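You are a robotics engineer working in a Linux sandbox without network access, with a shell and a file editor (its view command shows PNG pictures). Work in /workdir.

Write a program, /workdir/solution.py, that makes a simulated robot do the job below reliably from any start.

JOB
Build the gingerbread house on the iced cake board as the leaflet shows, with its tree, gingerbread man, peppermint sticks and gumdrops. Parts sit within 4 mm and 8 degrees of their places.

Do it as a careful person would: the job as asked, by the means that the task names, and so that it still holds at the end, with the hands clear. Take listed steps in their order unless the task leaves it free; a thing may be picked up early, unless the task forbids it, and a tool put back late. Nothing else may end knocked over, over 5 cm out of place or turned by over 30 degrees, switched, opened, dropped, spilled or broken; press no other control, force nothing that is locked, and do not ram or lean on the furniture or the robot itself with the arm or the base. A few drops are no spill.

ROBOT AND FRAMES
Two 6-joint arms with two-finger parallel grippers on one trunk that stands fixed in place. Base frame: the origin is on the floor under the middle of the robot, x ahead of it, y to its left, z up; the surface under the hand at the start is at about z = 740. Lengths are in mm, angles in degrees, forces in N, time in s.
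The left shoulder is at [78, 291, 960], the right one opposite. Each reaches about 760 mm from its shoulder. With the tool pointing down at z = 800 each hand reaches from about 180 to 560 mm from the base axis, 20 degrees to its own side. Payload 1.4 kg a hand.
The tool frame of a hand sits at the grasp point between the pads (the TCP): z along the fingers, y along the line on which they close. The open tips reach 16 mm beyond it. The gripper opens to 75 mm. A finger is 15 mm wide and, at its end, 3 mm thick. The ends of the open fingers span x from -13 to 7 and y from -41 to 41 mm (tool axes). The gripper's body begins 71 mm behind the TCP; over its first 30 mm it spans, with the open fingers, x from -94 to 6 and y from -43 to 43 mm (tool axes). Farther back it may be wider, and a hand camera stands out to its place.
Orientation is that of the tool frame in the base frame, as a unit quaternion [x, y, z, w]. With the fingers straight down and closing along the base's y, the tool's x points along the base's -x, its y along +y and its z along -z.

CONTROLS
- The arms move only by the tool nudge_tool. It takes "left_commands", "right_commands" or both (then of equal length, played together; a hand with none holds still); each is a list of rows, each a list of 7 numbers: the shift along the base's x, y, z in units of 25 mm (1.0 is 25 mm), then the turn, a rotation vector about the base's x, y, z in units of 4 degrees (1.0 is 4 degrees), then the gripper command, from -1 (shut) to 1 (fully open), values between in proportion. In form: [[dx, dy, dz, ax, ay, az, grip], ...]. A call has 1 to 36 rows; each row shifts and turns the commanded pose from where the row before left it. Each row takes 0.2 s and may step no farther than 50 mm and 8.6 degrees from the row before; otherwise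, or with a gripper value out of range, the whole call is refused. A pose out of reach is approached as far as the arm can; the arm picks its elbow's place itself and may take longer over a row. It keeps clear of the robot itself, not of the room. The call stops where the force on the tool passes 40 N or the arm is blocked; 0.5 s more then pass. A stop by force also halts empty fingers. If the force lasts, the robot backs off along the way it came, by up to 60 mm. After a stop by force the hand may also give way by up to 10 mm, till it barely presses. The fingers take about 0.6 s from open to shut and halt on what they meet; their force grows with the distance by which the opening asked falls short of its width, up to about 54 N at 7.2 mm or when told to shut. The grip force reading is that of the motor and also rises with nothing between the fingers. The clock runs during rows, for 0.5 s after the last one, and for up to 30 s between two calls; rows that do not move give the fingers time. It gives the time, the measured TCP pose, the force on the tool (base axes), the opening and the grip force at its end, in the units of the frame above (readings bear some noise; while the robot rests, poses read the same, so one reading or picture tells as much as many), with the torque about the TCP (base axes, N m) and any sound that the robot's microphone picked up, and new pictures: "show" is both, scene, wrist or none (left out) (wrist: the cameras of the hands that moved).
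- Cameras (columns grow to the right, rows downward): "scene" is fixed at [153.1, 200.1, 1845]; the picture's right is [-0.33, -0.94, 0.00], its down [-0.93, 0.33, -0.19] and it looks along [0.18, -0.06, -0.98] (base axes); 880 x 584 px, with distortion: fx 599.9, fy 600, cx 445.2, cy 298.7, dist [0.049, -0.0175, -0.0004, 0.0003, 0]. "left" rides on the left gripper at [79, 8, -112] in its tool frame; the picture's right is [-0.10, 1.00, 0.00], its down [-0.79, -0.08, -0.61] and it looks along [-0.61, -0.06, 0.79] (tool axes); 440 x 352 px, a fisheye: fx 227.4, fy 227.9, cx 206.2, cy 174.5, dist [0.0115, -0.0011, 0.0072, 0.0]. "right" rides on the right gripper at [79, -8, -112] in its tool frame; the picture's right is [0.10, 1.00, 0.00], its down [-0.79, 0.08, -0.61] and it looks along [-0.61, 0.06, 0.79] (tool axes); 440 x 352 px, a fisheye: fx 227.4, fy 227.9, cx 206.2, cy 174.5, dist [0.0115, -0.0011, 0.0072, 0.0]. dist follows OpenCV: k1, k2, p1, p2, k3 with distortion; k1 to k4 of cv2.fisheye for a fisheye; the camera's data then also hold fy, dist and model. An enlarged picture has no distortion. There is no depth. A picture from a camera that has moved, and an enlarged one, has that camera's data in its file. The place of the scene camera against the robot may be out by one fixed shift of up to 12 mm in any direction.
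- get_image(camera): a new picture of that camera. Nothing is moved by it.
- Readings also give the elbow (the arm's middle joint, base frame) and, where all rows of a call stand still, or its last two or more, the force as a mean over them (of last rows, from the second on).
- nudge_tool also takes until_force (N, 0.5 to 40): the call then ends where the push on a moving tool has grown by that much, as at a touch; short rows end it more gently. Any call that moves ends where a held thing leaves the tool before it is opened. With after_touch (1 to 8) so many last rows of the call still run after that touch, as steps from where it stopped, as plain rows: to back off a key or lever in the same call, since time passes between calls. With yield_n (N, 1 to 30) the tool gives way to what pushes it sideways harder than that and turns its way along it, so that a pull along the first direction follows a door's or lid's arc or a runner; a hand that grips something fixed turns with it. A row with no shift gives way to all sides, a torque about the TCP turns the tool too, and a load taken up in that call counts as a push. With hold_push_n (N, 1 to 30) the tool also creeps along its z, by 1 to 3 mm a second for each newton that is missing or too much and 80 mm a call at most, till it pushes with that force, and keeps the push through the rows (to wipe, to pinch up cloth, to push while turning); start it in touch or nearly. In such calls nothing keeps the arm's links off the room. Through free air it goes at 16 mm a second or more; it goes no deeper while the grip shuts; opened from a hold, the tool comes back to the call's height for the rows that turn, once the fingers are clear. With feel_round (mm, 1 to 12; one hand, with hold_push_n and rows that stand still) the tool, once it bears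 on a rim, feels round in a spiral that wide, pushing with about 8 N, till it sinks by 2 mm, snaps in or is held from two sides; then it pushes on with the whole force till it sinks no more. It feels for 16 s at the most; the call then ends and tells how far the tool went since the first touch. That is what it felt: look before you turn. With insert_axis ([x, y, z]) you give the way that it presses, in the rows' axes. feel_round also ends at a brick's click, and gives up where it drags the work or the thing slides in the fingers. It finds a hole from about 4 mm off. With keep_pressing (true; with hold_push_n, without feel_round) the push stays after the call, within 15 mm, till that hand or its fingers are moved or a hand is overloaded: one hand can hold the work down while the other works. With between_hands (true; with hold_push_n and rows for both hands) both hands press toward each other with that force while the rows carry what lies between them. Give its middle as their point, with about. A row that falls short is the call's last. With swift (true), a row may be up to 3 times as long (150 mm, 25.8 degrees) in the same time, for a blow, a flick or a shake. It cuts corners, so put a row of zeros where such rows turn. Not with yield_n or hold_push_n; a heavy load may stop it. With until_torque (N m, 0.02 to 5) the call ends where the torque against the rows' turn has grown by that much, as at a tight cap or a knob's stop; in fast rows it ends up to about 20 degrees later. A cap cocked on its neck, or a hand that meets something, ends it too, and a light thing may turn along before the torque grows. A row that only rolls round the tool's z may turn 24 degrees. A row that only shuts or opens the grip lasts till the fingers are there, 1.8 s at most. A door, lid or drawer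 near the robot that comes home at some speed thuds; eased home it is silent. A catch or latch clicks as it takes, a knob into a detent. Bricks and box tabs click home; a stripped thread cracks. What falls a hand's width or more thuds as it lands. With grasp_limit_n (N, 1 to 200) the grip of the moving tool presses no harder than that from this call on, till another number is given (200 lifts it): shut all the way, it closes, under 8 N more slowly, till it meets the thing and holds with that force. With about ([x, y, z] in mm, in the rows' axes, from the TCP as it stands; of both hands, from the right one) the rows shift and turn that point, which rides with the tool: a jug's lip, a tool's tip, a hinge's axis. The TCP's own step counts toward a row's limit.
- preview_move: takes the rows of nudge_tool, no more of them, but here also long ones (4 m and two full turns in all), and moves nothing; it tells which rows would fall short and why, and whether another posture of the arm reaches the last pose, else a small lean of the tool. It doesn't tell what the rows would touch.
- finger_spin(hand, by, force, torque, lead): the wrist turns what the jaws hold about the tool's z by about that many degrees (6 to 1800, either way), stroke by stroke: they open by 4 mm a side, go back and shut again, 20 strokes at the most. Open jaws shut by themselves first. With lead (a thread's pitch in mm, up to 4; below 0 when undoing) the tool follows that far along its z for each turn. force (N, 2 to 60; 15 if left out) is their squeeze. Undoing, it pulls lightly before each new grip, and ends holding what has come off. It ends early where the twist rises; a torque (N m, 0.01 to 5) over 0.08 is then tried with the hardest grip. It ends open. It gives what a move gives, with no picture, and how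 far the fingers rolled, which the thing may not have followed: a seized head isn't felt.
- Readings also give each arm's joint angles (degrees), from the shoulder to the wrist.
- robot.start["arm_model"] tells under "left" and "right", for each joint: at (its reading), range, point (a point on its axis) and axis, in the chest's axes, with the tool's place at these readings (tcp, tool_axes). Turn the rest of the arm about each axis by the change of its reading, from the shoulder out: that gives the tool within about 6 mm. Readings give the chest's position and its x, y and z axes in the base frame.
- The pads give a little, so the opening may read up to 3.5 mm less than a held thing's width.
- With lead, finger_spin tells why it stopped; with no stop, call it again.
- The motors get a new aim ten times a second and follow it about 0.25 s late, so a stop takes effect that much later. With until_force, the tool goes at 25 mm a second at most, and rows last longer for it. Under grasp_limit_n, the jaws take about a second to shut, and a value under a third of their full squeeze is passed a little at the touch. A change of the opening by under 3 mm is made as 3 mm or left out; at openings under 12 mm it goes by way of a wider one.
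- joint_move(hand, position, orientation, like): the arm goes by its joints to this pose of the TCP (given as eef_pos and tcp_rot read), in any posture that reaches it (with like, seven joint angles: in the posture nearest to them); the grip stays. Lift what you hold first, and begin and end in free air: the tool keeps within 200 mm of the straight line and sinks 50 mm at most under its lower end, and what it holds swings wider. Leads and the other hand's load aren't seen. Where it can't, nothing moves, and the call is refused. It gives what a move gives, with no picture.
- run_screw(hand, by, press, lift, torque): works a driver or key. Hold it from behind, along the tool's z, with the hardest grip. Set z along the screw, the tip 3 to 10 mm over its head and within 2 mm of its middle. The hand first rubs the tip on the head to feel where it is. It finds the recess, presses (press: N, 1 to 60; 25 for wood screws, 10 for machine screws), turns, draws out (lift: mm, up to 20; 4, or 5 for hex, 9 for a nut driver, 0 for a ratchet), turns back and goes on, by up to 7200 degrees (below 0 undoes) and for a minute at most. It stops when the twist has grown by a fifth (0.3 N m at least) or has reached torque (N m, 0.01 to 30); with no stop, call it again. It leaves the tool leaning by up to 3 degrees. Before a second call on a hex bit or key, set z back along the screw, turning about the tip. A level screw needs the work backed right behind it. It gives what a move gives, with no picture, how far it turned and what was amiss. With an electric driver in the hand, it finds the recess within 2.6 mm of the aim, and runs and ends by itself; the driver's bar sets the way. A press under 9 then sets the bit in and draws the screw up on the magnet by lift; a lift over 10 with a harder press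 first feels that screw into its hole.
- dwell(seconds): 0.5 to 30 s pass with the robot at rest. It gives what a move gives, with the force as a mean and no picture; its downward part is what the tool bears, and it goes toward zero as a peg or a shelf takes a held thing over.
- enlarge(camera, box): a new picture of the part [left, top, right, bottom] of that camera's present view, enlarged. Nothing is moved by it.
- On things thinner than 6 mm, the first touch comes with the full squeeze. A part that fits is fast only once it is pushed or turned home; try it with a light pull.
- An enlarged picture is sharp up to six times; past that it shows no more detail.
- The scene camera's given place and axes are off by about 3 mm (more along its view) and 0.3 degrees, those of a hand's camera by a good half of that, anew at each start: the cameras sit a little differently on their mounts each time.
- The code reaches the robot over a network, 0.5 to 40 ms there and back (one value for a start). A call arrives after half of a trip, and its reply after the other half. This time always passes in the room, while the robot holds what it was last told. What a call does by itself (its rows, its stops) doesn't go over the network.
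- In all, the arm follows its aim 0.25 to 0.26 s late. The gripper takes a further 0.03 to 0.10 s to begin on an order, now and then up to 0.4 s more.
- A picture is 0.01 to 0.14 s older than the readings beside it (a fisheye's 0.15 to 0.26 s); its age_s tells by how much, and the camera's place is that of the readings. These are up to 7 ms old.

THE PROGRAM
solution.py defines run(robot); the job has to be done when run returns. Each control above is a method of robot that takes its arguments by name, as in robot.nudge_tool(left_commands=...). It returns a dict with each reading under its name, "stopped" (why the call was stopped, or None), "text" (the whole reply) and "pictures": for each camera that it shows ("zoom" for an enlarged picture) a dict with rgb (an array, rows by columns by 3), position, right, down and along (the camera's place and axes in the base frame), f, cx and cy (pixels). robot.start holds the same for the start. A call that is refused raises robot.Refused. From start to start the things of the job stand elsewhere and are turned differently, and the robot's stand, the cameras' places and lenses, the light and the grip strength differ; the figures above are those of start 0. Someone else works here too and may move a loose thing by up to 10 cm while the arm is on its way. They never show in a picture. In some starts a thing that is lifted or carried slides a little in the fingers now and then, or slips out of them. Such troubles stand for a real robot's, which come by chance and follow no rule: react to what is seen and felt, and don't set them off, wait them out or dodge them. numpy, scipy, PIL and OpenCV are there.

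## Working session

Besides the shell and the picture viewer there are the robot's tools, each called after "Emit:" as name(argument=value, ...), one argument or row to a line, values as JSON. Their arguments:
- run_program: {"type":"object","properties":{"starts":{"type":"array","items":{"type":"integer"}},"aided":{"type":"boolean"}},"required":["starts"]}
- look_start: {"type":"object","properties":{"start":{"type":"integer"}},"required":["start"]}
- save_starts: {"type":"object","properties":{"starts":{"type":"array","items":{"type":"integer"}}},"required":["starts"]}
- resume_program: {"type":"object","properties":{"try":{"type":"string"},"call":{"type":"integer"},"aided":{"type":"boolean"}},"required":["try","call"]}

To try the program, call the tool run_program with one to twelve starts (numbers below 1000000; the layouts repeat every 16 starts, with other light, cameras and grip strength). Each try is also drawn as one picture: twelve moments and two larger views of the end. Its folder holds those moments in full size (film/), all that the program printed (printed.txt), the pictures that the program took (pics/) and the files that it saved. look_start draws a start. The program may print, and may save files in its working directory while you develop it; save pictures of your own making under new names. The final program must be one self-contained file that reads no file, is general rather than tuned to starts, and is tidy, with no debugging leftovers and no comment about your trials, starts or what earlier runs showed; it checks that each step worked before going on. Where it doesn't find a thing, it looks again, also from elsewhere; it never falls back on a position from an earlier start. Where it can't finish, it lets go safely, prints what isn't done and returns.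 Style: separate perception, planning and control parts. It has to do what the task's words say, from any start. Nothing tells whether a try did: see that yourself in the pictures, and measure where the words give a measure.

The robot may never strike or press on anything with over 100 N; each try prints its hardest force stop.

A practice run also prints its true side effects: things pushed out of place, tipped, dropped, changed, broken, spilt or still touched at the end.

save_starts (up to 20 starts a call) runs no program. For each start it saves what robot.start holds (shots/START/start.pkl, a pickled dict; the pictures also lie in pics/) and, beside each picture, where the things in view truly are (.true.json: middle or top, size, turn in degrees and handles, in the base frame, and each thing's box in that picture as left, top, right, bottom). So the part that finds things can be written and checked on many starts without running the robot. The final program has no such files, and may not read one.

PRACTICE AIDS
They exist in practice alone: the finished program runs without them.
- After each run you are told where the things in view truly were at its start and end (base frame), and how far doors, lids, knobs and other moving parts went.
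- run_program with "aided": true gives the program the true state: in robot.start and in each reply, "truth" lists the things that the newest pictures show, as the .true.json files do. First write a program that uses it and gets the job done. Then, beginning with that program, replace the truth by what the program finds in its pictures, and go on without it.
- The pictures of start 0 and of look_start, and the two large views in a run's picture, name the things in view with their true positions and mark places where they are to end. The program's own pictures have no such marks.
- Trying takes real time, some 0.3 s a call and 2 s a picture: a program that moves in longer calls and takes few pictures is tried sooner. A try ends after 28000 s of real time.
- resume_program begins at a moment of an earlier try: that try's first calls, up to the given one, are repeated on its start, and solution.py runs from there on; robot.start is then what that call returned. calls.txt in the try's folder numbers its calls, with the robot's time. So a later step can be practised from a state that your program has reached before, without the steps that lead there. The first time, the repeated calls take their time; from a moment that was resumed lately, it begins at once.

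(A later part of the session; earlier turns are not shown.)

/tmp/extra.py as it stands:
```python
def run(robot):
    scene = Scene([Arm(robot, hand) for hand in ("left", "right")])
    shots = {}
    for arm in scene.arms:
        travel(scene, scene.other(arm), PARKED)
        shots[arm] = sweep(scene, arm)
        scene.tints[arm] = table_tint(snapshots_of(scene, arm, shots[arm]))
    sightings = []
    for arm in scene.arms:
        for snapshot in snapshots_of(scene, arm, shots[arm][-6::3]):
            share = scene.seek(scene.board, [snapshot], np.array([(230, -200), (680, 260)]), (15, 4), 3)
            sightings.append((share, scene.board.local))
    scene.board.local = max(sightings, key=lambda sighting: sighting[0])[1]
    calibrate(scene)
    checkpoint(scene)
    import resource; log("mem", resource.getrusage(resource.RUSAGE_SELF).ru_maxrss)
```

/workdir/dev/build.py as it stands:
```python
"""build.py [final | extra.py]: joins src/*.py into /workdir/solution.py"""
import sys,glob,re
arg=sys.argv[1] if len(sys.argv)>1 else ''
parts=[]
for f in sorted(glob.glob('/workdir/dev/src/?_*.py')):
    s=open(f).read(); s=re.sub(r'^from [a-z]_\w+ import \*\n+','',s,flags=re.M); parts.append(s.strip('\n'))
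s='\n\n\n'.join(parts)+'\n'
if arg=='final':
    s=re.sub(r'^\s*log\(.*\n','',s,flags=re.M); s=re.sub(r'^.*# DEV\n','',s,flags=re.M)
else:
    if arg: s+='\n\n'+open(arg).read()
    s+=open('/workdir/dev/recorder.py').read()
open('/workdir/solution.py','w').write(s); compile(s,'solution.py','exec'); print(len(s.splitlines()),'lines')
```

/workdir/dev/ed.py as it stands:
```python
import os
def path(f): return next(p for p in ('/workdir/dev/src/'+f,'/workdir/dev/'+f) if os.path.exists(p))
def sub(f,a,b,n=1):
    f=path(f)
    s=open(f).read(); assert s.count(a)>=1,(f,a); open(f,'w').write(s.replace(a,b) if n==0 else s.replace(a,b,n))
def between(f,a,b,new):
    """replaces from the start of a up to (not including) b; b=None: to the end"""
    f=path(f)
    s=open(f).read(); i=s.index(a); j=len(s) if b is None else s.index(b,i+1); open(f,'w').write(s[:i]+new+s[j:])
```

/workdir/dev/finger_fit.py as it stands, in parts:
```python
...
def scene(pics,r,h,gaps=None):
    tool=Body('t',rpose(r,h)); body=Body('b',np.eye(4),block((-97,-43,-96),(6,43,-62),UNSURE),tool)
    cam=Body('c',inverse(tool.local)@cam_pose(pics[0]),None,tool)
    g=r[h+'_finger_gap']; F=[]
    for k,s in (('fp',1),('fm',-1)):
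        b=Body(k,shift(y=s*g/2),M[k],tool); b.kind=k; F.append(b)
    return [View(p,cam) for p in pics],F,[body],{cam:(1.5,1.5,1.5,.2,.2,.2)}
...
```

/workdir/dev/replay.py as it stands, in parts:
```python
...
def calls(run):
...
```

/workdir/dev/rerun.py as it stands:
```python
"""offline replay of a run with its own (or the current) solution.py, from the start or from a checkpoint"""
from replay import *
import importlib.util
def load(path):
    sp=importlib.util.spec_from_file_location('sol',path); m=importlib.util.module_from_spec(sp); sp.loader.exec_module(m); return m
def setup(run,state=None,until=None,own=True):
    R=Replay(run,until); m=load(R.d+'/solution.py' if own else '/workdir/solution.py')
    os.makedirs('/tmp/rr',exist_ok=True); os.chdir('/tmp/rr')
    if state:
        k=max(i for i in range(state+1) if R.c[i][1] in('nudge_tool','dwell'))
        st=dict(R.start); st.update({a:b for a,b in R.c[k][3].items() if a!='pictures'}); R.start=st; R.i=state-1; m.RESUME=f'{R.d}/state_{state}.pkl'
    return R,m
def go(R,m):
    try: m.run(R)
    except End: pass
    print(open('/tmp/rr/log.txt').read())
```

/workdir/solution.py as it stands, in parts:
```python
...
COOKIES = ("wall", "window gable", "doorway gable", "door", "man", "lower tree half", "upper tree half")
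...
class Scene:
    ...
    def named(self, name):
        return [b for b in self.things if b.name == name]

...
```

View /workdir/runs/057_start112/film.png

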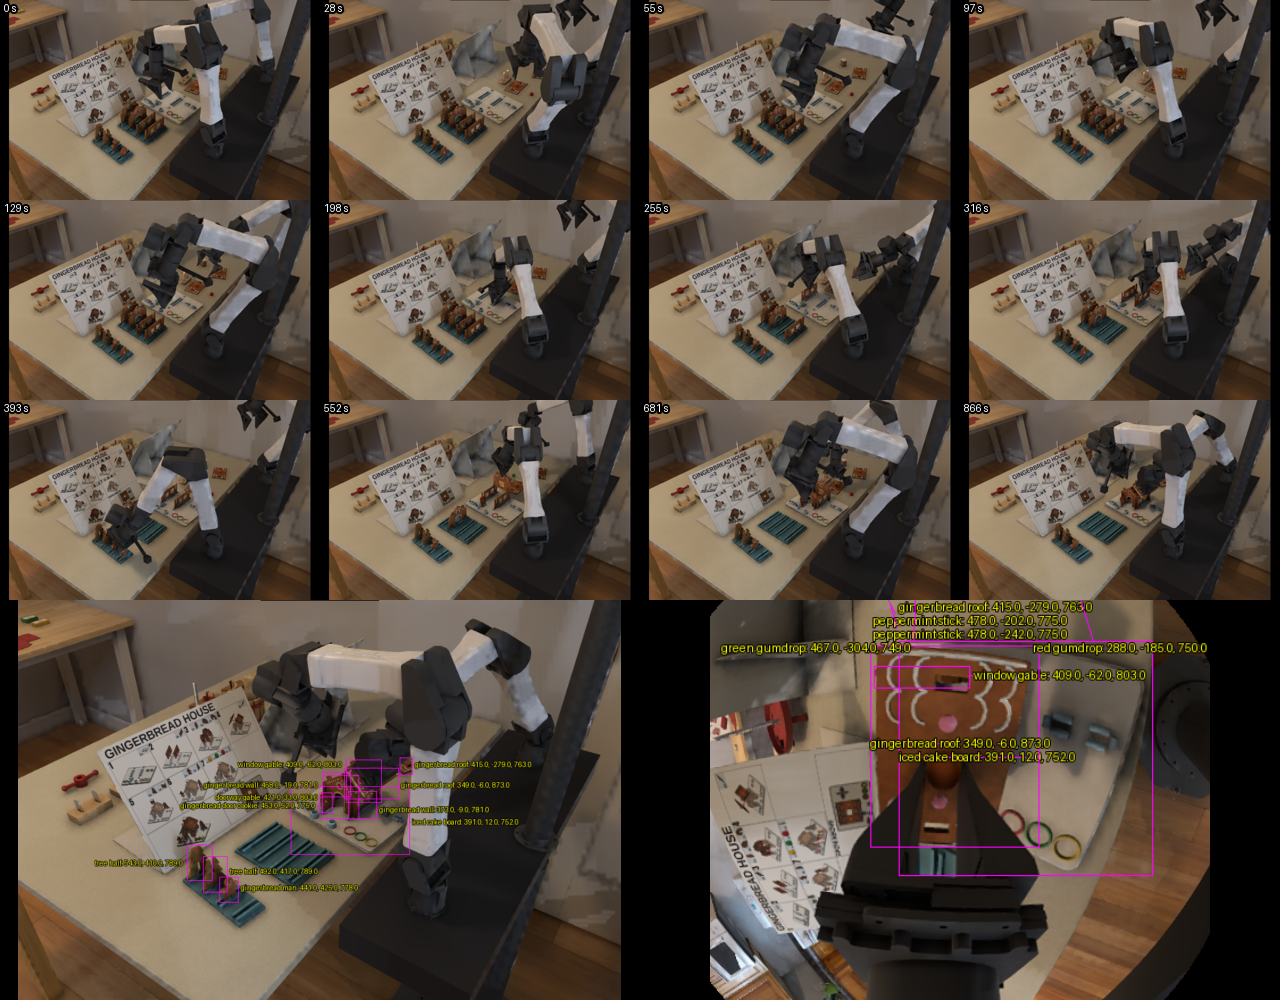

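```bash
cd /workdir/dev; cat > /tmp/cs.py <<'E'
import sys,glob,os,cv2,numpy as np
run=sys.argv[1]; ims=[]
T={int(l.split()[0]):l.split()[1] for l in open(f'/workdir/runs/{run}/calls.txt') if l.split() and l.split()[0].isdigit()}
for f in sorted(glob.glob(f'/workdir/runs/{run}/pics/*.png'),key=lambda f:int(os.path.basename(f).split('_')[0])):
    n=int(os.path.basename(f).split('_')[0])
    if any(int(w.partition('-')[0])<=n<=int(w.partition('-')[2] or w) for w in sys.argv[3:]):
        im=cv2.imread(f); s=280/max(im.shape[:2]); im=cv2.resize(im,None,fx=s,fy=s); im=np.clip(im*(170/max(np.percentile(im,90),30)),0,255).astype('u1')
        p=np.zeros((280,280,3),'u1'); p[:im.shape[0],:im.shape[1]]=im; cv2.putText(p,f'{n} {T.get(n,"")}',(4,16),0,0.5,(0,255,255),1); ims.append(p)
c=6; ims+=[np.zeros((280,280,3),'u1')]*(-len(ims)%c)
cv2.imwrite(sys.argv[2],np.vstack([np.hstack(ims[i:i+c]) for i in range(0,len(ims),c)])); print(len(ims))
E
./py /tmp/cs.py 057_start112 /tmp/v.png 248-385; ./py /tmp/cs.py 057_start112 /tmp/w.png 525-599; sed -n '256,334p' ../runs/057_start112/calls.txt | awk '{printf "%s:%s%s ", $1,$2,substr($4,1,1)}'
```

```text
42
24
256:391.6n 257:392.3n 258:393.1n 259:393.8n 260:394.5n 261:395.2n 262:395.2e 263:396.2n 264:397.5n 265:399.8n 266:404.8n 267:404.8e 268:410.2n 269:410.2e 270:413.2n 271:413.2e 272:414.4n 273:415.3n 274:416.4n 275:419.0n 276:419.0e 277:419.9n 278:420.6n 279:421.3n 280:422.1n 281:422.8n 282:423.5n 283:424.2n 284:424.9n 285:425.6n 286:426.4n 287:427.1n 288:427.8n 289:427.8e 290:428.8n 291:429.6n 292:430.3n 293:431.0n 294:431.7n 295:432.4n 296:434.2n 297:434.2e 298:441.8n 299:447.3n 300:447.3e 301:447.3e 302:450.6n 303:450.6e 304:450.7e 305:451.8n 306:452.6n 307:453.3n 308:453.3e 309:453.3e 310:454.7n 311:455.5n 312:456.2n 313:456.3e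 314:456.3e 315:457.7n 316:458.5n 317:459.2n 318:459.9n 319:459.9e 320:459.9e 321:463.9e 322:463.9e 323:467.0e 324:467.0e 325:471.9n 326:472.8n 327:473.7n 328:474.4n 329:475.2n 330:475.9n 331:476.6n 332:477.3n 333:478.1n 334:478.8n 
```

View /tmp/v.png

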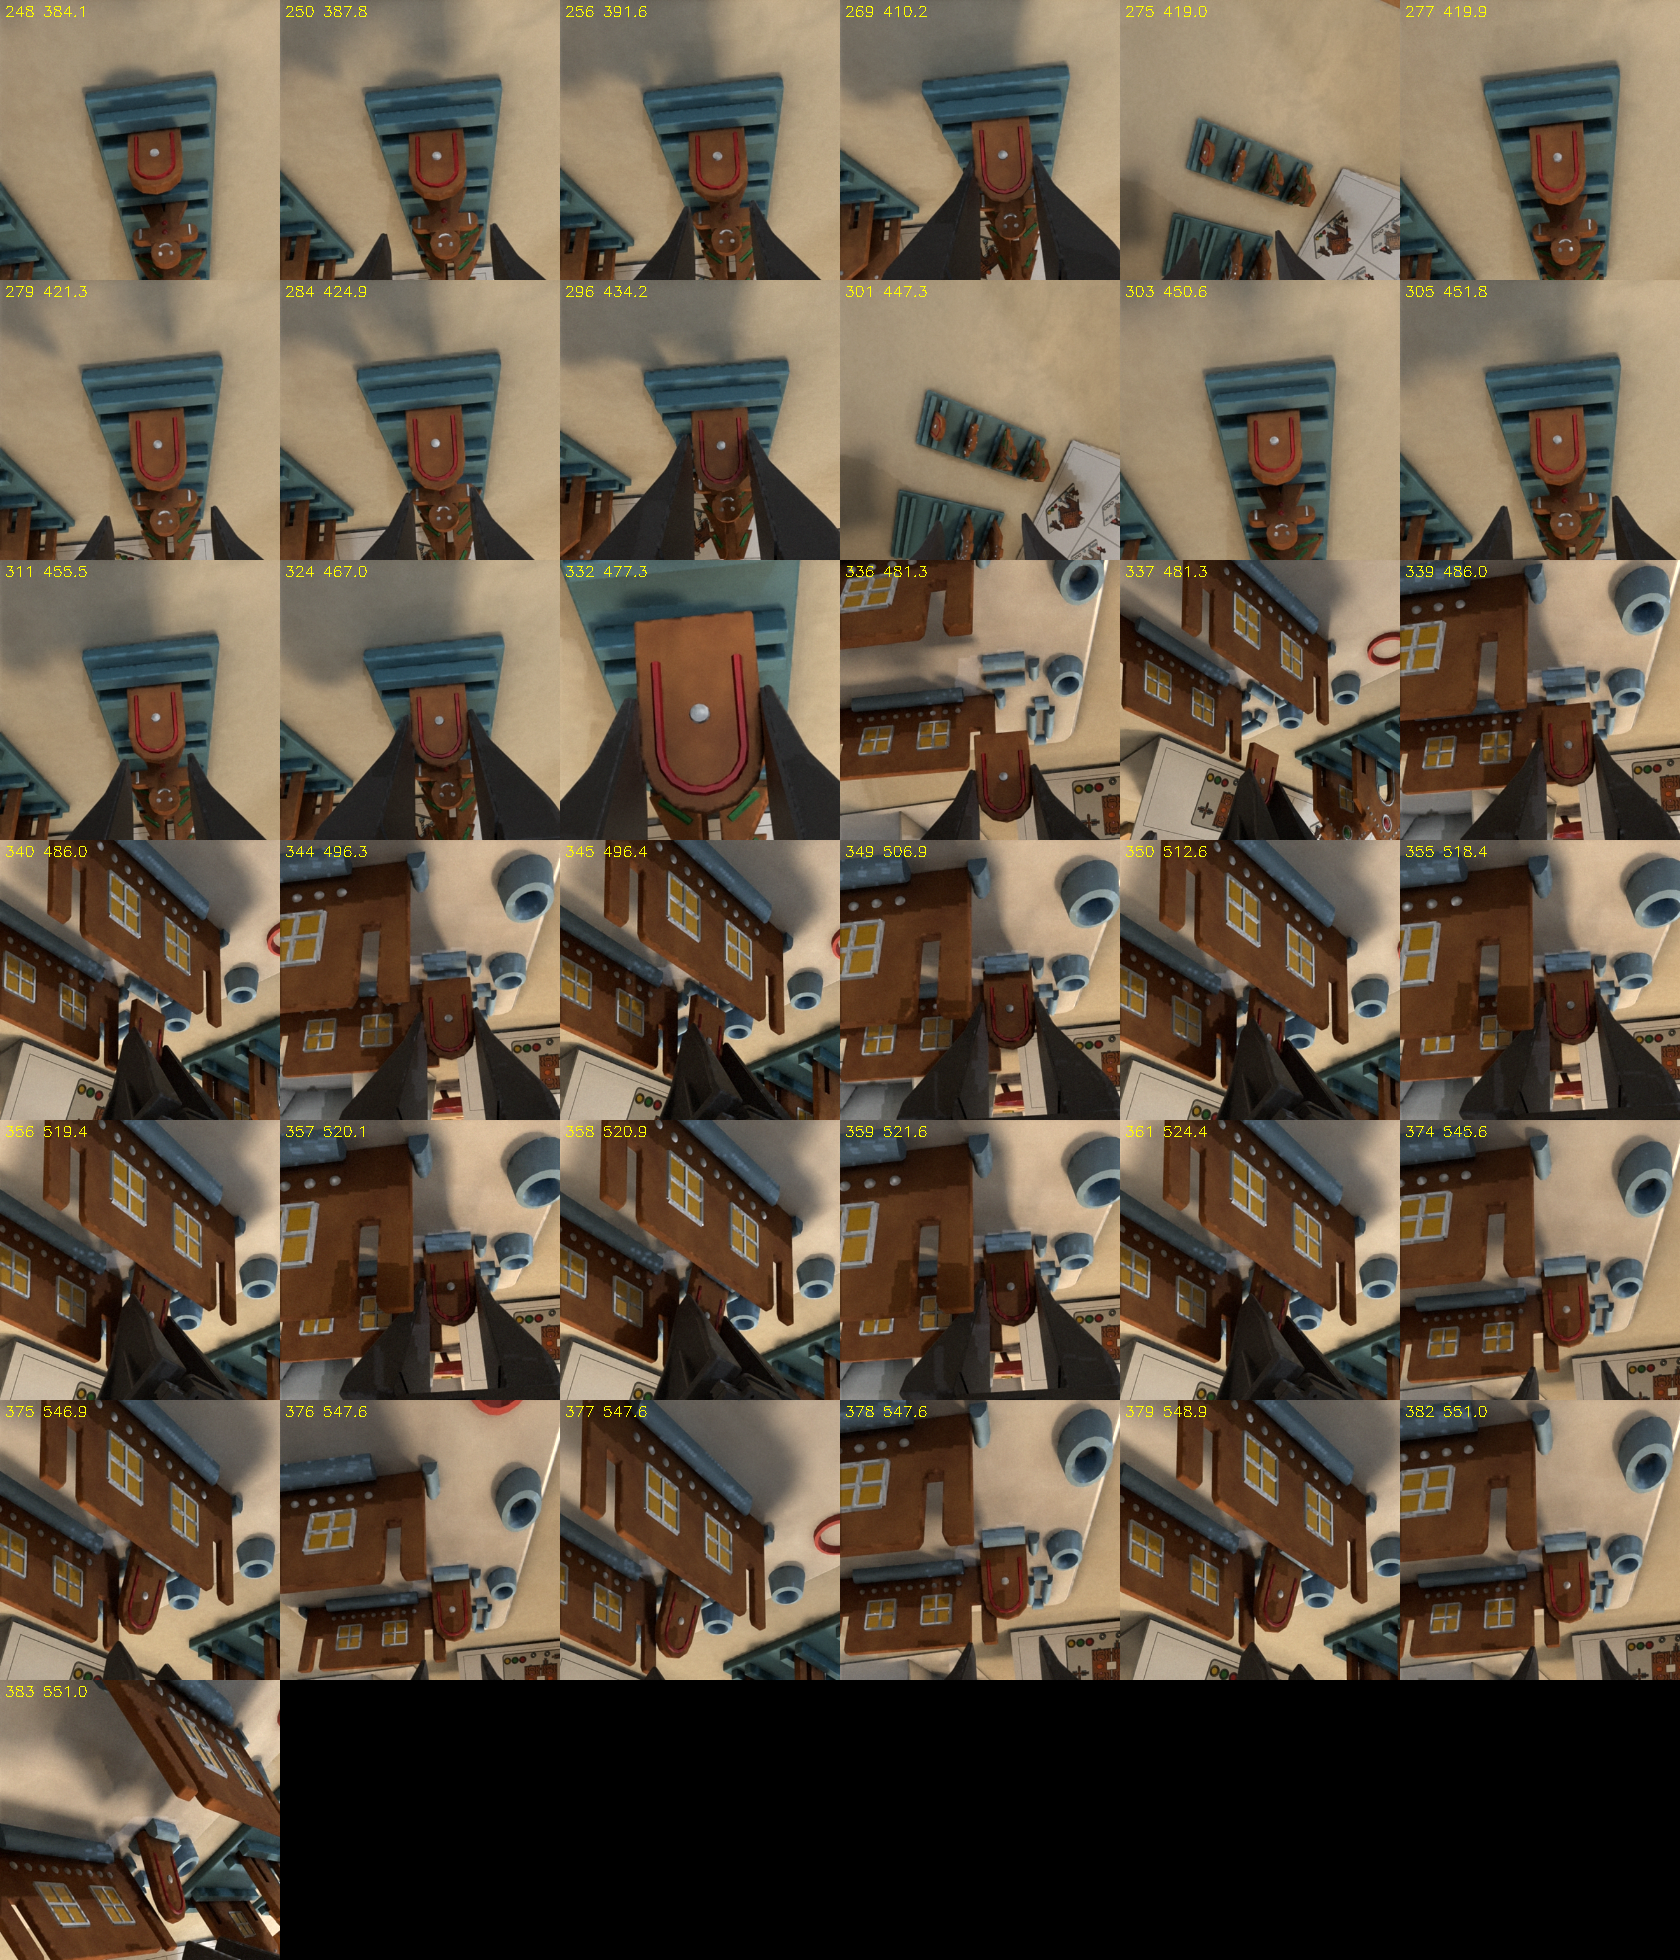

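View /tmp/w.png

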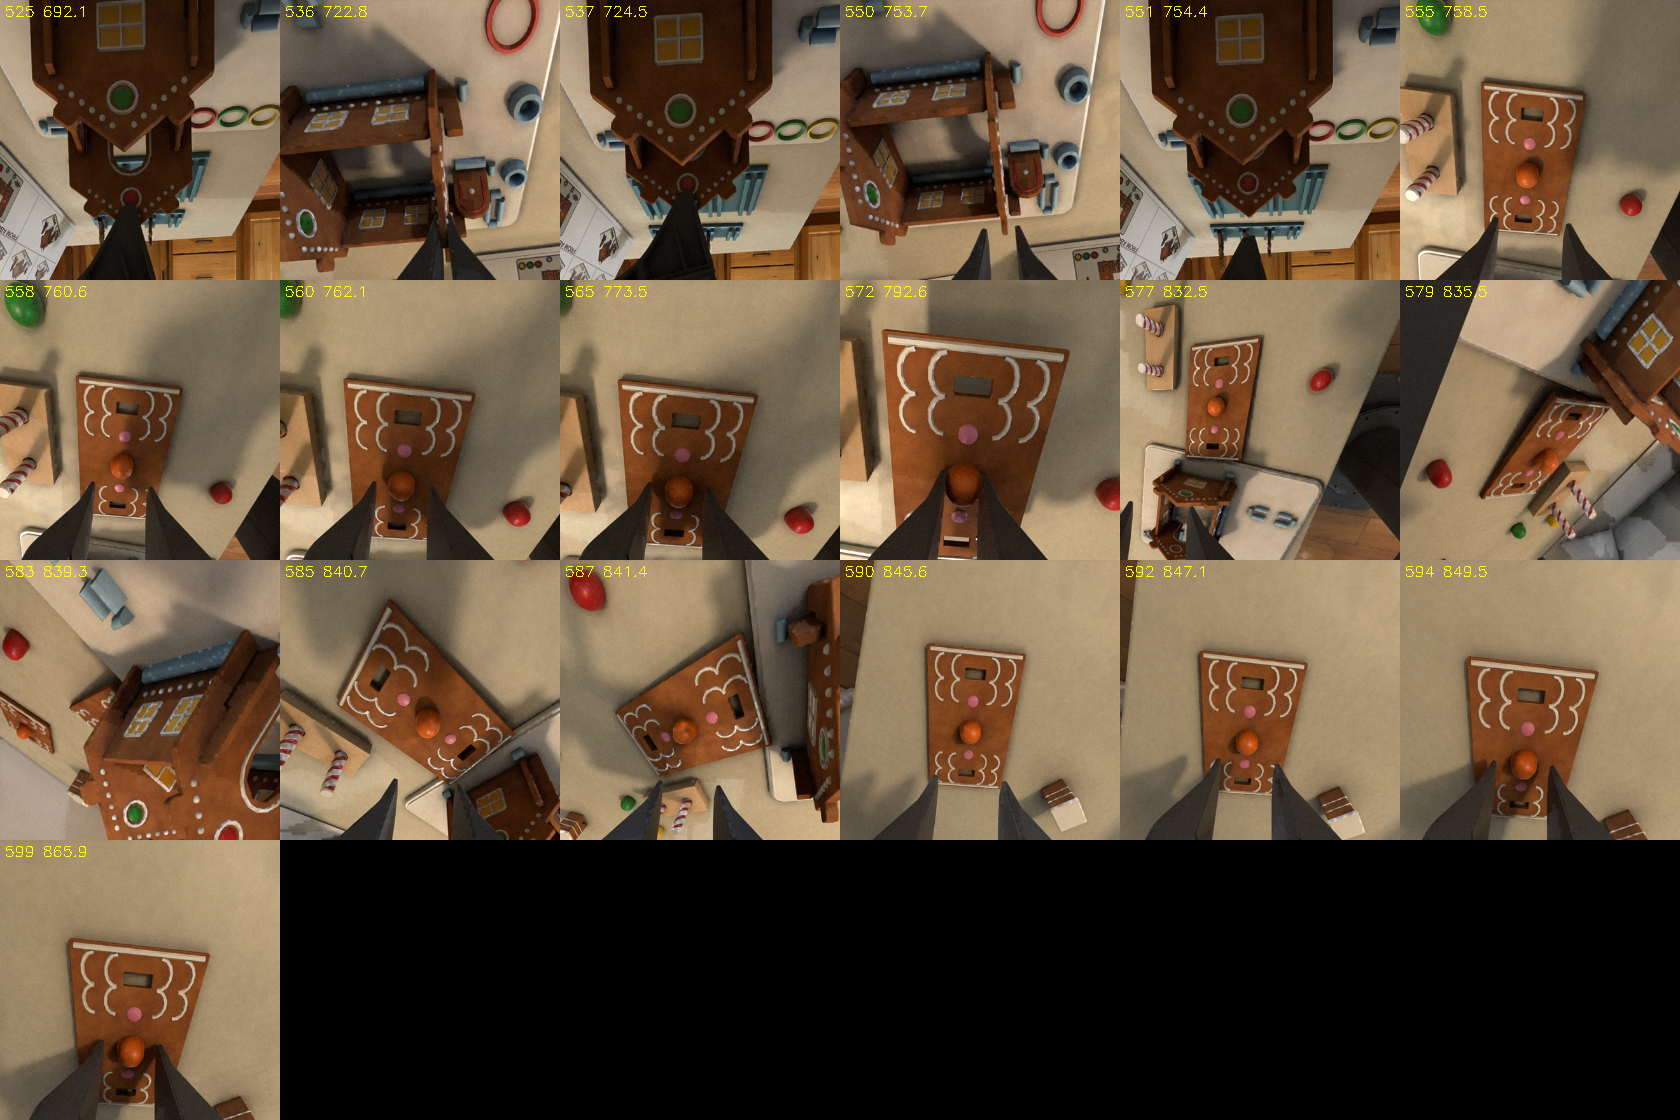

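```bash
cd /workdir/dev; sed -n 1,182p src/j_plan.py
```

```text
from i_space import *

# ======================================================================================
# Planning: which hand takes a part, and how
# ======================================================================================

DOWN = turn(Y, 180)
PAD_DEPTH = 7.0
# Where the middle of the pads may lie on a part: (x, z) in its frame, and the same mirrored.
GRIP_SPOTS = {"wall": [(0, 42), (20, 42), (0, 51)], "window gable": [(0, 84), (24, 70)], "doorway gable": [(0, 82), (24, 68)],
              "door": [], "man": [(0, 34), (0, 44)], "lower tree half": [(0, 31), (12, 43), (11, 63)],
              "upper tree half": [(14, 43), (18, 41), (13, 64)], "roof": [(0, 16)], "chimney": [(0, 39)], "stick": [(0, 48)],
              **dict.fromkeys(GUMDROPS, [(0, 13.5)])}
# Grips from edge to edge: their height and span. The thin door breaks if it is taken by its faces.
EDGE_GRIPS = {"door": (32, 29.8), "lower tree half": (61.5, 35.2), "upper tree half": (61.5, 35.2)}
# How far over its axis a lying part is taken, so that the fingertips have room.
LYING_LIFT = {"stick": 5.0, "chimney": 0.0, **dict.fromkeys(GUMDROPS, 3.0)}
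LIFT_OUT = 32.0
# By how much the fingers are opened beyond a part's width.
PICK_MARGINS, PLACE_MARGIN = (20.0, 10.0), 9.5
LEAST_CLEARANCE = 1.0
# A transfer that costs more than this is at the edge of the arm's range; one that cannot be made counts as so much.
STRAINED, IMPOSSIBLE, RELAY = 5.6, 40.0, 1.0
# How hard each joint's limit is on the arm, and how fast that fades; a nearly straight arm sways.
STRAIN_AT_LIMIT, EASY_ROOM = (2, 2, 4, 2, 2, 2), np.radians([8, 8, 14, 2, 8, 8])
# The ways in which the board may be drawn into better reach: x, y and turn.
BOARD_SHIFTS = [(*(42 * turn(Z, way)[:2, 0]), yaw) for way in (180, 155, 205, 120, 240) for yaw in (0, 12, -12, 24, -24)]


class Grasp:
    """The tool's pose in a part's frame, with the width between the fingers and how awkward it is."""

    def __init__(self, x, z, yaw, tilt, width, cost=0.0):
        self.local = shift(x, 0, z) @ turn(Z, yaw) @ turn(Y, tilt) @ DOWN @ shift(z=-PAD_DEPTH)
        self.width, self.cost = width, cost + (tilt / 35) ** 2 + (x / 30) ** 2


@lru_cache(maxsize=None)
def grasps(name, lying=False):
    tilts = range(-60, 61, 5)
    if name == "board":
        return [Grasp(HOUSE[0] + WALL_SPACING / 2, 9.5, yaw, tilt, 21) for yaw, tilt in product((90, 270), tilts)]
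    spots = sorted({(side * x, z) for x, z in GRIP_SPOTS[name] for side in (1, -1)})
    if lying:
        spots = [(-LYING_LIFT[name], z) for _, z in spots]
    if name in COOKIES:
        widths = {0: COOKIE, 180: COOKIE}
    elif name == "chimney":
        widths = {0: 30, 90: 36, 180: 30, 270: 36}
    else:
        widths = dict.fromkeys(range(0, 360, 180 if lying else 15), 10 if name == "stick" else 19.5)
    # A roof that is pinched along the ridge has its slots too close together.
    costs = {yaw: 2 * np.cos(np.radians(yaw)) ** 2 * (name == "roof") for yaw in widths}
    found = [Grasp(x, z, yaw, tilt, widths[yaw], costs[yaw]) for (x, z), yaw, tilt in product(spots, widths, tilts)]
    if name in EDGE_GRIPS:
        found += [Grasp(0, EDGE_GRIPS[name][0], yaw, tilt, EDGE_GRIPS[name][1], 2.5) for yaw, tilt in product((90, 270), tilts)]
    points = surface(SHAPES[name], 4.0)[0]
    return [g for g in found if apply(inverse(g.local), points)[:, 2].min() > -54]


def strain(arm, poses):
    """How hard tool poses are on an arm: small well inside its range, infinite outside."""
    postures = arm.linkage.posture(poses)
    low, high = arm.limits.T
    room = np.minimum(postures - low, high - postures) - LIMIT_MARGIN
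    with np.errstate(invalid="ignore", over="ignore"):
        return np.where(np.all(room > 0, axis=-1), np.exp(-room / EASY_ROOM) @ STRAIN_AT_LIMIT, np.inf)


def raised(T, heights, direction):
    """One or many poses, moved by each of the heights; the heights run along a new first axis."""
    moved = np.array([T] * len(heights))
    moved[..., :3, 3] += np.multiply.outer(heights, np.broadcast_to(direction, T[..., :3, 3].shape))
    return moved


def way_out(part, T):
    """The direction in which the tool, at one or many poses, lifts a part; a gumdrop may stand close under the mount."""
    if part.parent:
        return part.upright
    return -T[..., :3, 2] if part.name in GUMDROPS and not part.lies else Z


class Transfer:
    """A way to move one part: the arm, the grasp, the part's lean as it is taken, and its place on the step's site."""

    def __init__(self, part, step, arm, grasp, lean, place, cost=0.0):
        self.part, self.step, self.arm, self.grasp, self.lean, self.place, self.cost = part, step, arm, grasp, lean, place, cost
        self.margin, self.last, self.back = PICK_MARGINS[0], self, None

    def pick_pose(self, height=0.0):
        T = self.part.world @ turn(X, self.lean) @ self.grasp.local
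        return shift(*(height * way_out(self.part, T))) @ T

    @property
    def way_out(self):
        return way_out(self.part, self.pick_pose())


def reachable_transfers(arms, part, step, site):
    """All transfers that the arms can reach with the step's site at that pose, the easiest first."""
    options = grasps(part.name, part.lies)
    G, own = np.array([g.local for g in options]), np.array([g.cost for g in options])
    leans = (0, -3, 3, -6, 6, -9, 9, -11, 11) if part.name in COOKIES else (0,)
    found, poses = [], [part.world @ turn(X, lean) @ G for lean in leans]
    for arm in arms:
        picks = np.array([strain(arm, raised(T, (0, LIFT_OUT), way_out(part, T))).max(axis=0) + (lean / 6) ** 2
                          for lean, T in zip(leans, poses)])
        for place in step.places:
            T = site @ place
            costs = own + picks.min(axis=0) + strain(arm, raised(T @ G, (0, step.entry + 14), T[:3, 2])).max(axis=0)
            found += [Transfer(part, step, arm, options[i], leans[picks[:, i].argmin()], place, costs[i])
                      for i in np.nonzero(costs < 99)[0]]
    return sorted(found, key=lambda transfer: transfer.cost)


def hidden_share(scene, transfer):
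    """How much of a part is hidden from the camera of the hand that comes for it: by the mount, or by the chimney's cap."""
    part = transfer.part
    eyes = (raised(transfer.pick_pose(), (0, 45, 100), transfer.way_out) @ transfer.arm.camera.local)[:, None, :3, 3]
    rays = np.linspace(eyes, apply(part.world, part.corners()), 30)
    aslant = np.degrees(np.arccos(unit(eyes - apply(part.world, part.corners()[-1] * Z)) @ part.upright))
    capped = np.clip((22 - aslant) / 10, 0, 1).max() * (part.name == "chimney")
    return max(np.mean(off_mount(apply(inverse(scene.mount.world), rays)).min(axis=0) < 4), 0.6 * capped)


def plan_transfer(scene, part, step):
    """The transfer that is easiest on the arm and leaves the hand most room; None if there is none."""
    spaces = {arm: Space(scene, arm, without=[part], other_postures=[]) for arm in scene.arms}

    def crowding(arm, poses, gap):
        room = spaces[arm].clearance(arm.linkage.posture(poses), gap).min()
        return 4 * np.exp(-(room - LEAST_CLEARANCE) / 3) if room > LEAST_CLEARANCE else np.inf

    picks, best, tried, site = {}, None, 0, (step.site or scene.board).world
    for transfer in reachable_transfers(scene.arms, part, step, site):
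        if best and (transfer.cost > best.cost or tried > 150):
            break
        arm, grasp, T = transfer.arm, transfer.grasp, site @ transfer.place
        if (part, arm, grasp) in scene.failed:
            continue
        if (arm, grasp) not in picks:
            way, unseen = raised(transfer.pick_pose(), (3, 18, LIFT_OUT), transfer.way_out), 8 * hidden_share(scene, transfer)
            picks[arm, grasp] = min((crowding(arm, way, grasp.width + margin) + 1.5 * i + unseen, margin)
                                    for i, margin in enumerate(PICK_MARGINS))
        cost, transfer.margin = picks[arm, grasp]
        if np.isfinite(cost):
            transfer.cost += cost + crowding(arm, raised(T @ grasp.local, (3, 15, 35), T[:3, 2]), grasp.width + PLACE_MARGIN)
            tried += 1
            if transfer.cost < (best.cost if best else np.inf):
                best = transfer
    return best


def parking(scene, part, site, place):
    """The step of putting a part down in a rack or holder, or on the table."""
    if site in (None, scene.ground):
        return Step(part.name, place, ((5, 0),), drop=7.0, site=scene.ground)
    return Step(part.name, place, ((9, 1) if part.name in COOKIES else (12, 0),), site=site)


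def table_places(scene, part):
    """Steps that put a part down at clear spots of the table, those nearest to the robot's middle first."""
    others, spots = Space(scene, scene.arms[0], without=[part]).tree, []
    radius = max(np.linalg.norm(SHAPES[part.name].triangles[..., :2], axis=-1).max() + 15, 50)
    for spot in sorted(product(range(250, 451, 20), range(-420, 421, 20)), key=np.linalg.norm):
        apart = all(np.linalg.norm(np.subtract(spot, other)) > 90 for other in spots)
        if apart and scene.on_table(spot) and others.query((*spot, TABLE_Z))[0] > radius:
            spots.append(spot)
    return [parking(scene, part, None, shift(*spot, TABLE_Z)) for spot in spots[:8]]


def free_places(scene, part):
    """Where a part can be put down, to be taken up again in another way."""
    if part.name in STANDING:
        return table_places(scene, part)[:4]
    racks = dict.fromkeys([part.parent, *scene.named("wide rack")] if part.name in COOKIES else [])
    slots = [(rack, slot) for rack in racks for _, slot in PACKED.get(rack.name, ())]
    return [parking(scene, part, rack, slot) for rack, slot in slots
            if all(b.parent is not rack or gap_between(b.local, slot)[0] > 20 for b in scene.things)]
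```

```bash
cd /workdir/dev; ./py build.py >/dev/null; cp ../solution.py /tmp/dev_sol.py; ./py build.py final; cat > /tmp/chk.py <<'E'
import sys; sys.path.insert(0,'/workdir/dev')
import rerun
from rerun import *
run,state,until=sys.argv[1],int(sys.argv[2]),int(sys.argv[3])
_l=rerun.load; rerun.load=lambda p:_l('/tmp/dev_sol.py')
R,m=rerun.setup(run,state,until)
os.makedirs('/tmp/rr'+run,exist_ok=True); os.chdir('/tmp/rr'+run)
if len(sys.argv)>4: m.ROOF_SQUEEZES=(0,6)
try: m.run(R)
except End: pass
except Exception: import traceback; traceback.print_exc()
print(''.join([l[:150]+'\n' for l in open('log.txt').read().split('\n') if 'creep' not in l and '  board' not in l][-14:]))
E
(timeout 70 ./py /tmp/chk.py 053_start100 354 432 old > /tmp/a.txt 2>&1 &); timeout 70 ./py /tmp/chk.py 053_start107 1163 1242 2>&1 | tail -22; sleep 1; tail -24 /tmp/a.txt
```

```text
2750 lines
CRASH AttributeError: 'NoneType' object has no attribute 'name'
                              ~~~~~~^^^^^^^^^^^^^^
  File "/tmp/dev_sol.py", line 2760, in build
    plan = plan_group(scene, steps)
  File "/tmp/dev_sol.py", line 1799, in plan_group
    first = None if part in taken else plan_part(scene, part, step)
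                                       ~~~~~~~~~^^^^^^^^^^^^^^^^^^^
  File "/tmp/dev_sol.py", line 1784, in plan_part
    for stop in free_places(scene, part) if not best or best.cost > STRAINED + RELAY else ():
                ~~~~~~~~~~~^^^^^^^^^^^^^
  File "/tmp/dev_sol.py", line 1751, in free_places
    slots = [(rack, slot) for rack in racks for _, slot in PACKED.get(rack.name, ())]
                                                                      ^^^^^^^^^
AttributeError: 'NoneType' object has no attribute 'name'
```

```bash
cd /workdir/dev; cat > /tmp/edit24.py <<'E'
import sys; sys.path.insert(0,'/workdir/dev')
from ed import *
sub('src/j_plan.py','''racks = dict.fromkeys([part.parent, *scene.named("wide rack")] if part.name in COOKIES else [])''','''racks = dict.fromkeys(filter(None, [part.parent, *scene.named("wide rack")]) if part.name in COOKIES else [])''')
E
./py /tmp/edit24.py; ./py build.py >/dev/null; cp ../solution.py /tmp/dev_sol.py; ./py build.py final; ./py lint.py x; sed -i 's/^try: m.run(R)/_b=m.build_all\nm.build_all=lambda s,g:_b(s,[x for x in g if not (x and x[0].name=="man")])\ntry: m.run(R)/' /tmp/chk.py; timeout 60 ./py /tmp/chk.py 053_start107 1163 1242 2>&1 | tail -16;  tail -24 /tmp/a.txt
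```

```text
2750 lines
undefined []
unused ['run']
long lines []
replay diverges at 1237 enlarge nudge_tool
[1181 1557s]   lifted 5.50 7.60
[1182 1557s]   in hand (72,0.73) [-0.7 0.1 0.5 -0.0 0.7 -0.0]
[1186 1568s]   room 54.30
[1189 1573s]   hover 93.00 [95.1 95.1 95.2 95.3] off [0.8 0.3] place [0.9 -0.2 95.2 0.5 -0.1 0.3] TRUE ([1.6 -0.7 0.0],0,0) astray ([1.7 -0.3])
[1194 1576s]   moved 86.50 True [87.9 87.9 88.1 88.2] off [0.7 0.3] place [1.2 -0.3 88.0 0.6 -0.2 0.3] TRUE ([1.6 -0.7 0.0],0,0) astray ([1.9 -0.4])
[1200 1580s]   moved 77 True [76.9 76.9 77.4 77.5] off [0.1 0.2] place [2.0 -0.4 77.2 0.8 -0.5 0.2] TRUE ([1.6 -0.7 0.0],0,0) astray ([2.0 -0.5])
[1210 1587s]   moved 52.70 True [53.1 53.2 53.5 53.6] off [1.2 1.2] place [0.9 0.5 53.3 1.0 -0.4 0.2] TRUE ([1.6 -0.7 0.0],0,0) astray ([2.2 -0.6])
[1215 1590s]   moved 45.20 True [44.9 45.0 45.5 45.6] off [0.4 1.1] place [1.7 0.4 45.2 1.3 -0.6 0.1] TRUE ([1.6 -0.7 0.0],0,0) astray ([2.1 -0.6])
[1221 1593s]   moved 35.70 True [40.1 40.4 37.7 38.0] off [1.1 2.2] place [3.3 1.4 39.0 2.6 2.2 -0.2] TRUE ([2.6 -0.7 -2.0],0,2) astray ([2.2 -0.7])
[1225 1596s]     scattered 12 0.41 0.57
[1225 1596s]   moved 33.70 True [37.9 38.2 33.6 33.9] off [2.8 3.1] place [5.0 2.1 35.9 2.9 4.1 -0.6] TRUE ([3.6 -0.7 -2.0],0,4) astray ([2.3 -0.8])
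[1225 1596s]   JAM [0.0 0.0] [37.9 38.2 33.6 33.9]
[1235 1608s]   risen [62.4 62.7 54.3 54.6] off [1.1 0.6] place [2.7 -0.2 58.5 2.7 7.6 -0.3] TRUE ([0.6 -0.6 0.0],-1,2) astray ([1.9 -0.7])


[365 583s]   down [0.1 0.9 -1.2] 25.90 0.10
[366 586s]   gripped 5.50 10.70
[371 591s]   lifted 5.50 11.20
[372 591s]   in hand (95,0.80) [0.5 -0.2 -0.0 -0.3 -0.1 0.0]
[376 608s]   room 54.63
[379 611s]   hover 73.00 [73.6 73.6 73.1 73.1] off [0.1 0.1] place [0.1 -0.0 73.4 -0.0 0.3 -0.0] TRUE ([1.1 -0.6 74.5],0,1) astray ([0.4 0.5],[-0.4 -0
[384 614s]   moved 66.50 True [66.9 66.9 66.9 66.9] off [0.5 0.9] place [0.5 -0.6 66.9 0.0 -0.0 0.2] TRUE ([0.1 -0.7 66.5],0,1) astray ([0.4 0.5],[-0.
[390 618s]   moved 57 True [56.6 56.6 56.4 56.4] off [0.3 0.4] place [-0.4 -0.1 56.5 0.2 0.1 0.2] TRUE ([0.1 -0.7 56.5],0,1) astray ([0.4 0.6],[-0.4 -
[397 623s]   moved 42.50 True [42.2 42.3 41.6 41.6] off [0.1 0.7] place [-0.2 -0.4 41.9 0.3 0.3 0.3] TRUE ([0.1 -0.7 41.5],0,1) astray ([0.4 0.7],[-0.
[402 626s]   moved 35.00 True [34.9 34.9 35.4 35.4] off [0.8 0.5] place [0.7 -0.4 35.2 0.4 -0.2 -0.1] TRUE ([1.1 -1.6 35.5],0,0) astray ([0.3 0.8],[-0
[408 630s]   moved 25.50 True [25.3 25.3 25.2 25.2] off [0.4 0.2] place [0.3 0.1 25.3 0.6 0.0 -0.2] TRUE ([1.1 -0.6 25.5],0,1) astray ([0.3 0.8],[-0.4
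[420 638s]   moved -1.00 True [-0.3 -0.2 -0.5 -0.4] off [0.5 0.3] place [0.5 -0.2 -0.4 0.4 0.1 0.1] TRUE ([1.1 -0.6 -0.5],0,0) astray ([0.3 0.8],[-0.7
[433 649s]   SET doorway gable [0.1 -0.5 0.1 0.2 0.4 -0.2] (125,0.80) TRUE ([1.1 -0.6 -0.5],0,0)
```

```bash
cd /workdir/dev; timeout 60 ./py /tmp/chk.py 053_start100 434 460 old 2>&1 | tail -8 | cut -c1-160; cp ../solution.py bak/solution_final_b.py; grep -c "log(" ../solution.py
```

```text
[455 690s]   lifted 19.70 2.00
[456 690s]   in hand (255,0.93) [-0.3 -1.1 -1.1 -0.4 0.5 -1.0]
[459 702s]   pinch [63.1 65.8 70.1 69.5 67.4] 97.25
[459 702s]   room 17.37
[460 706s] INTERRUPTED right stopped in row 5 (right hand): the held thing left the tool; the commanded pose is now the measured one ()
[460 706s] TROUBLE Stopped stopped in row 5 (right hand): the held thing left the tool; the commanded pose is now the measured one


5
```

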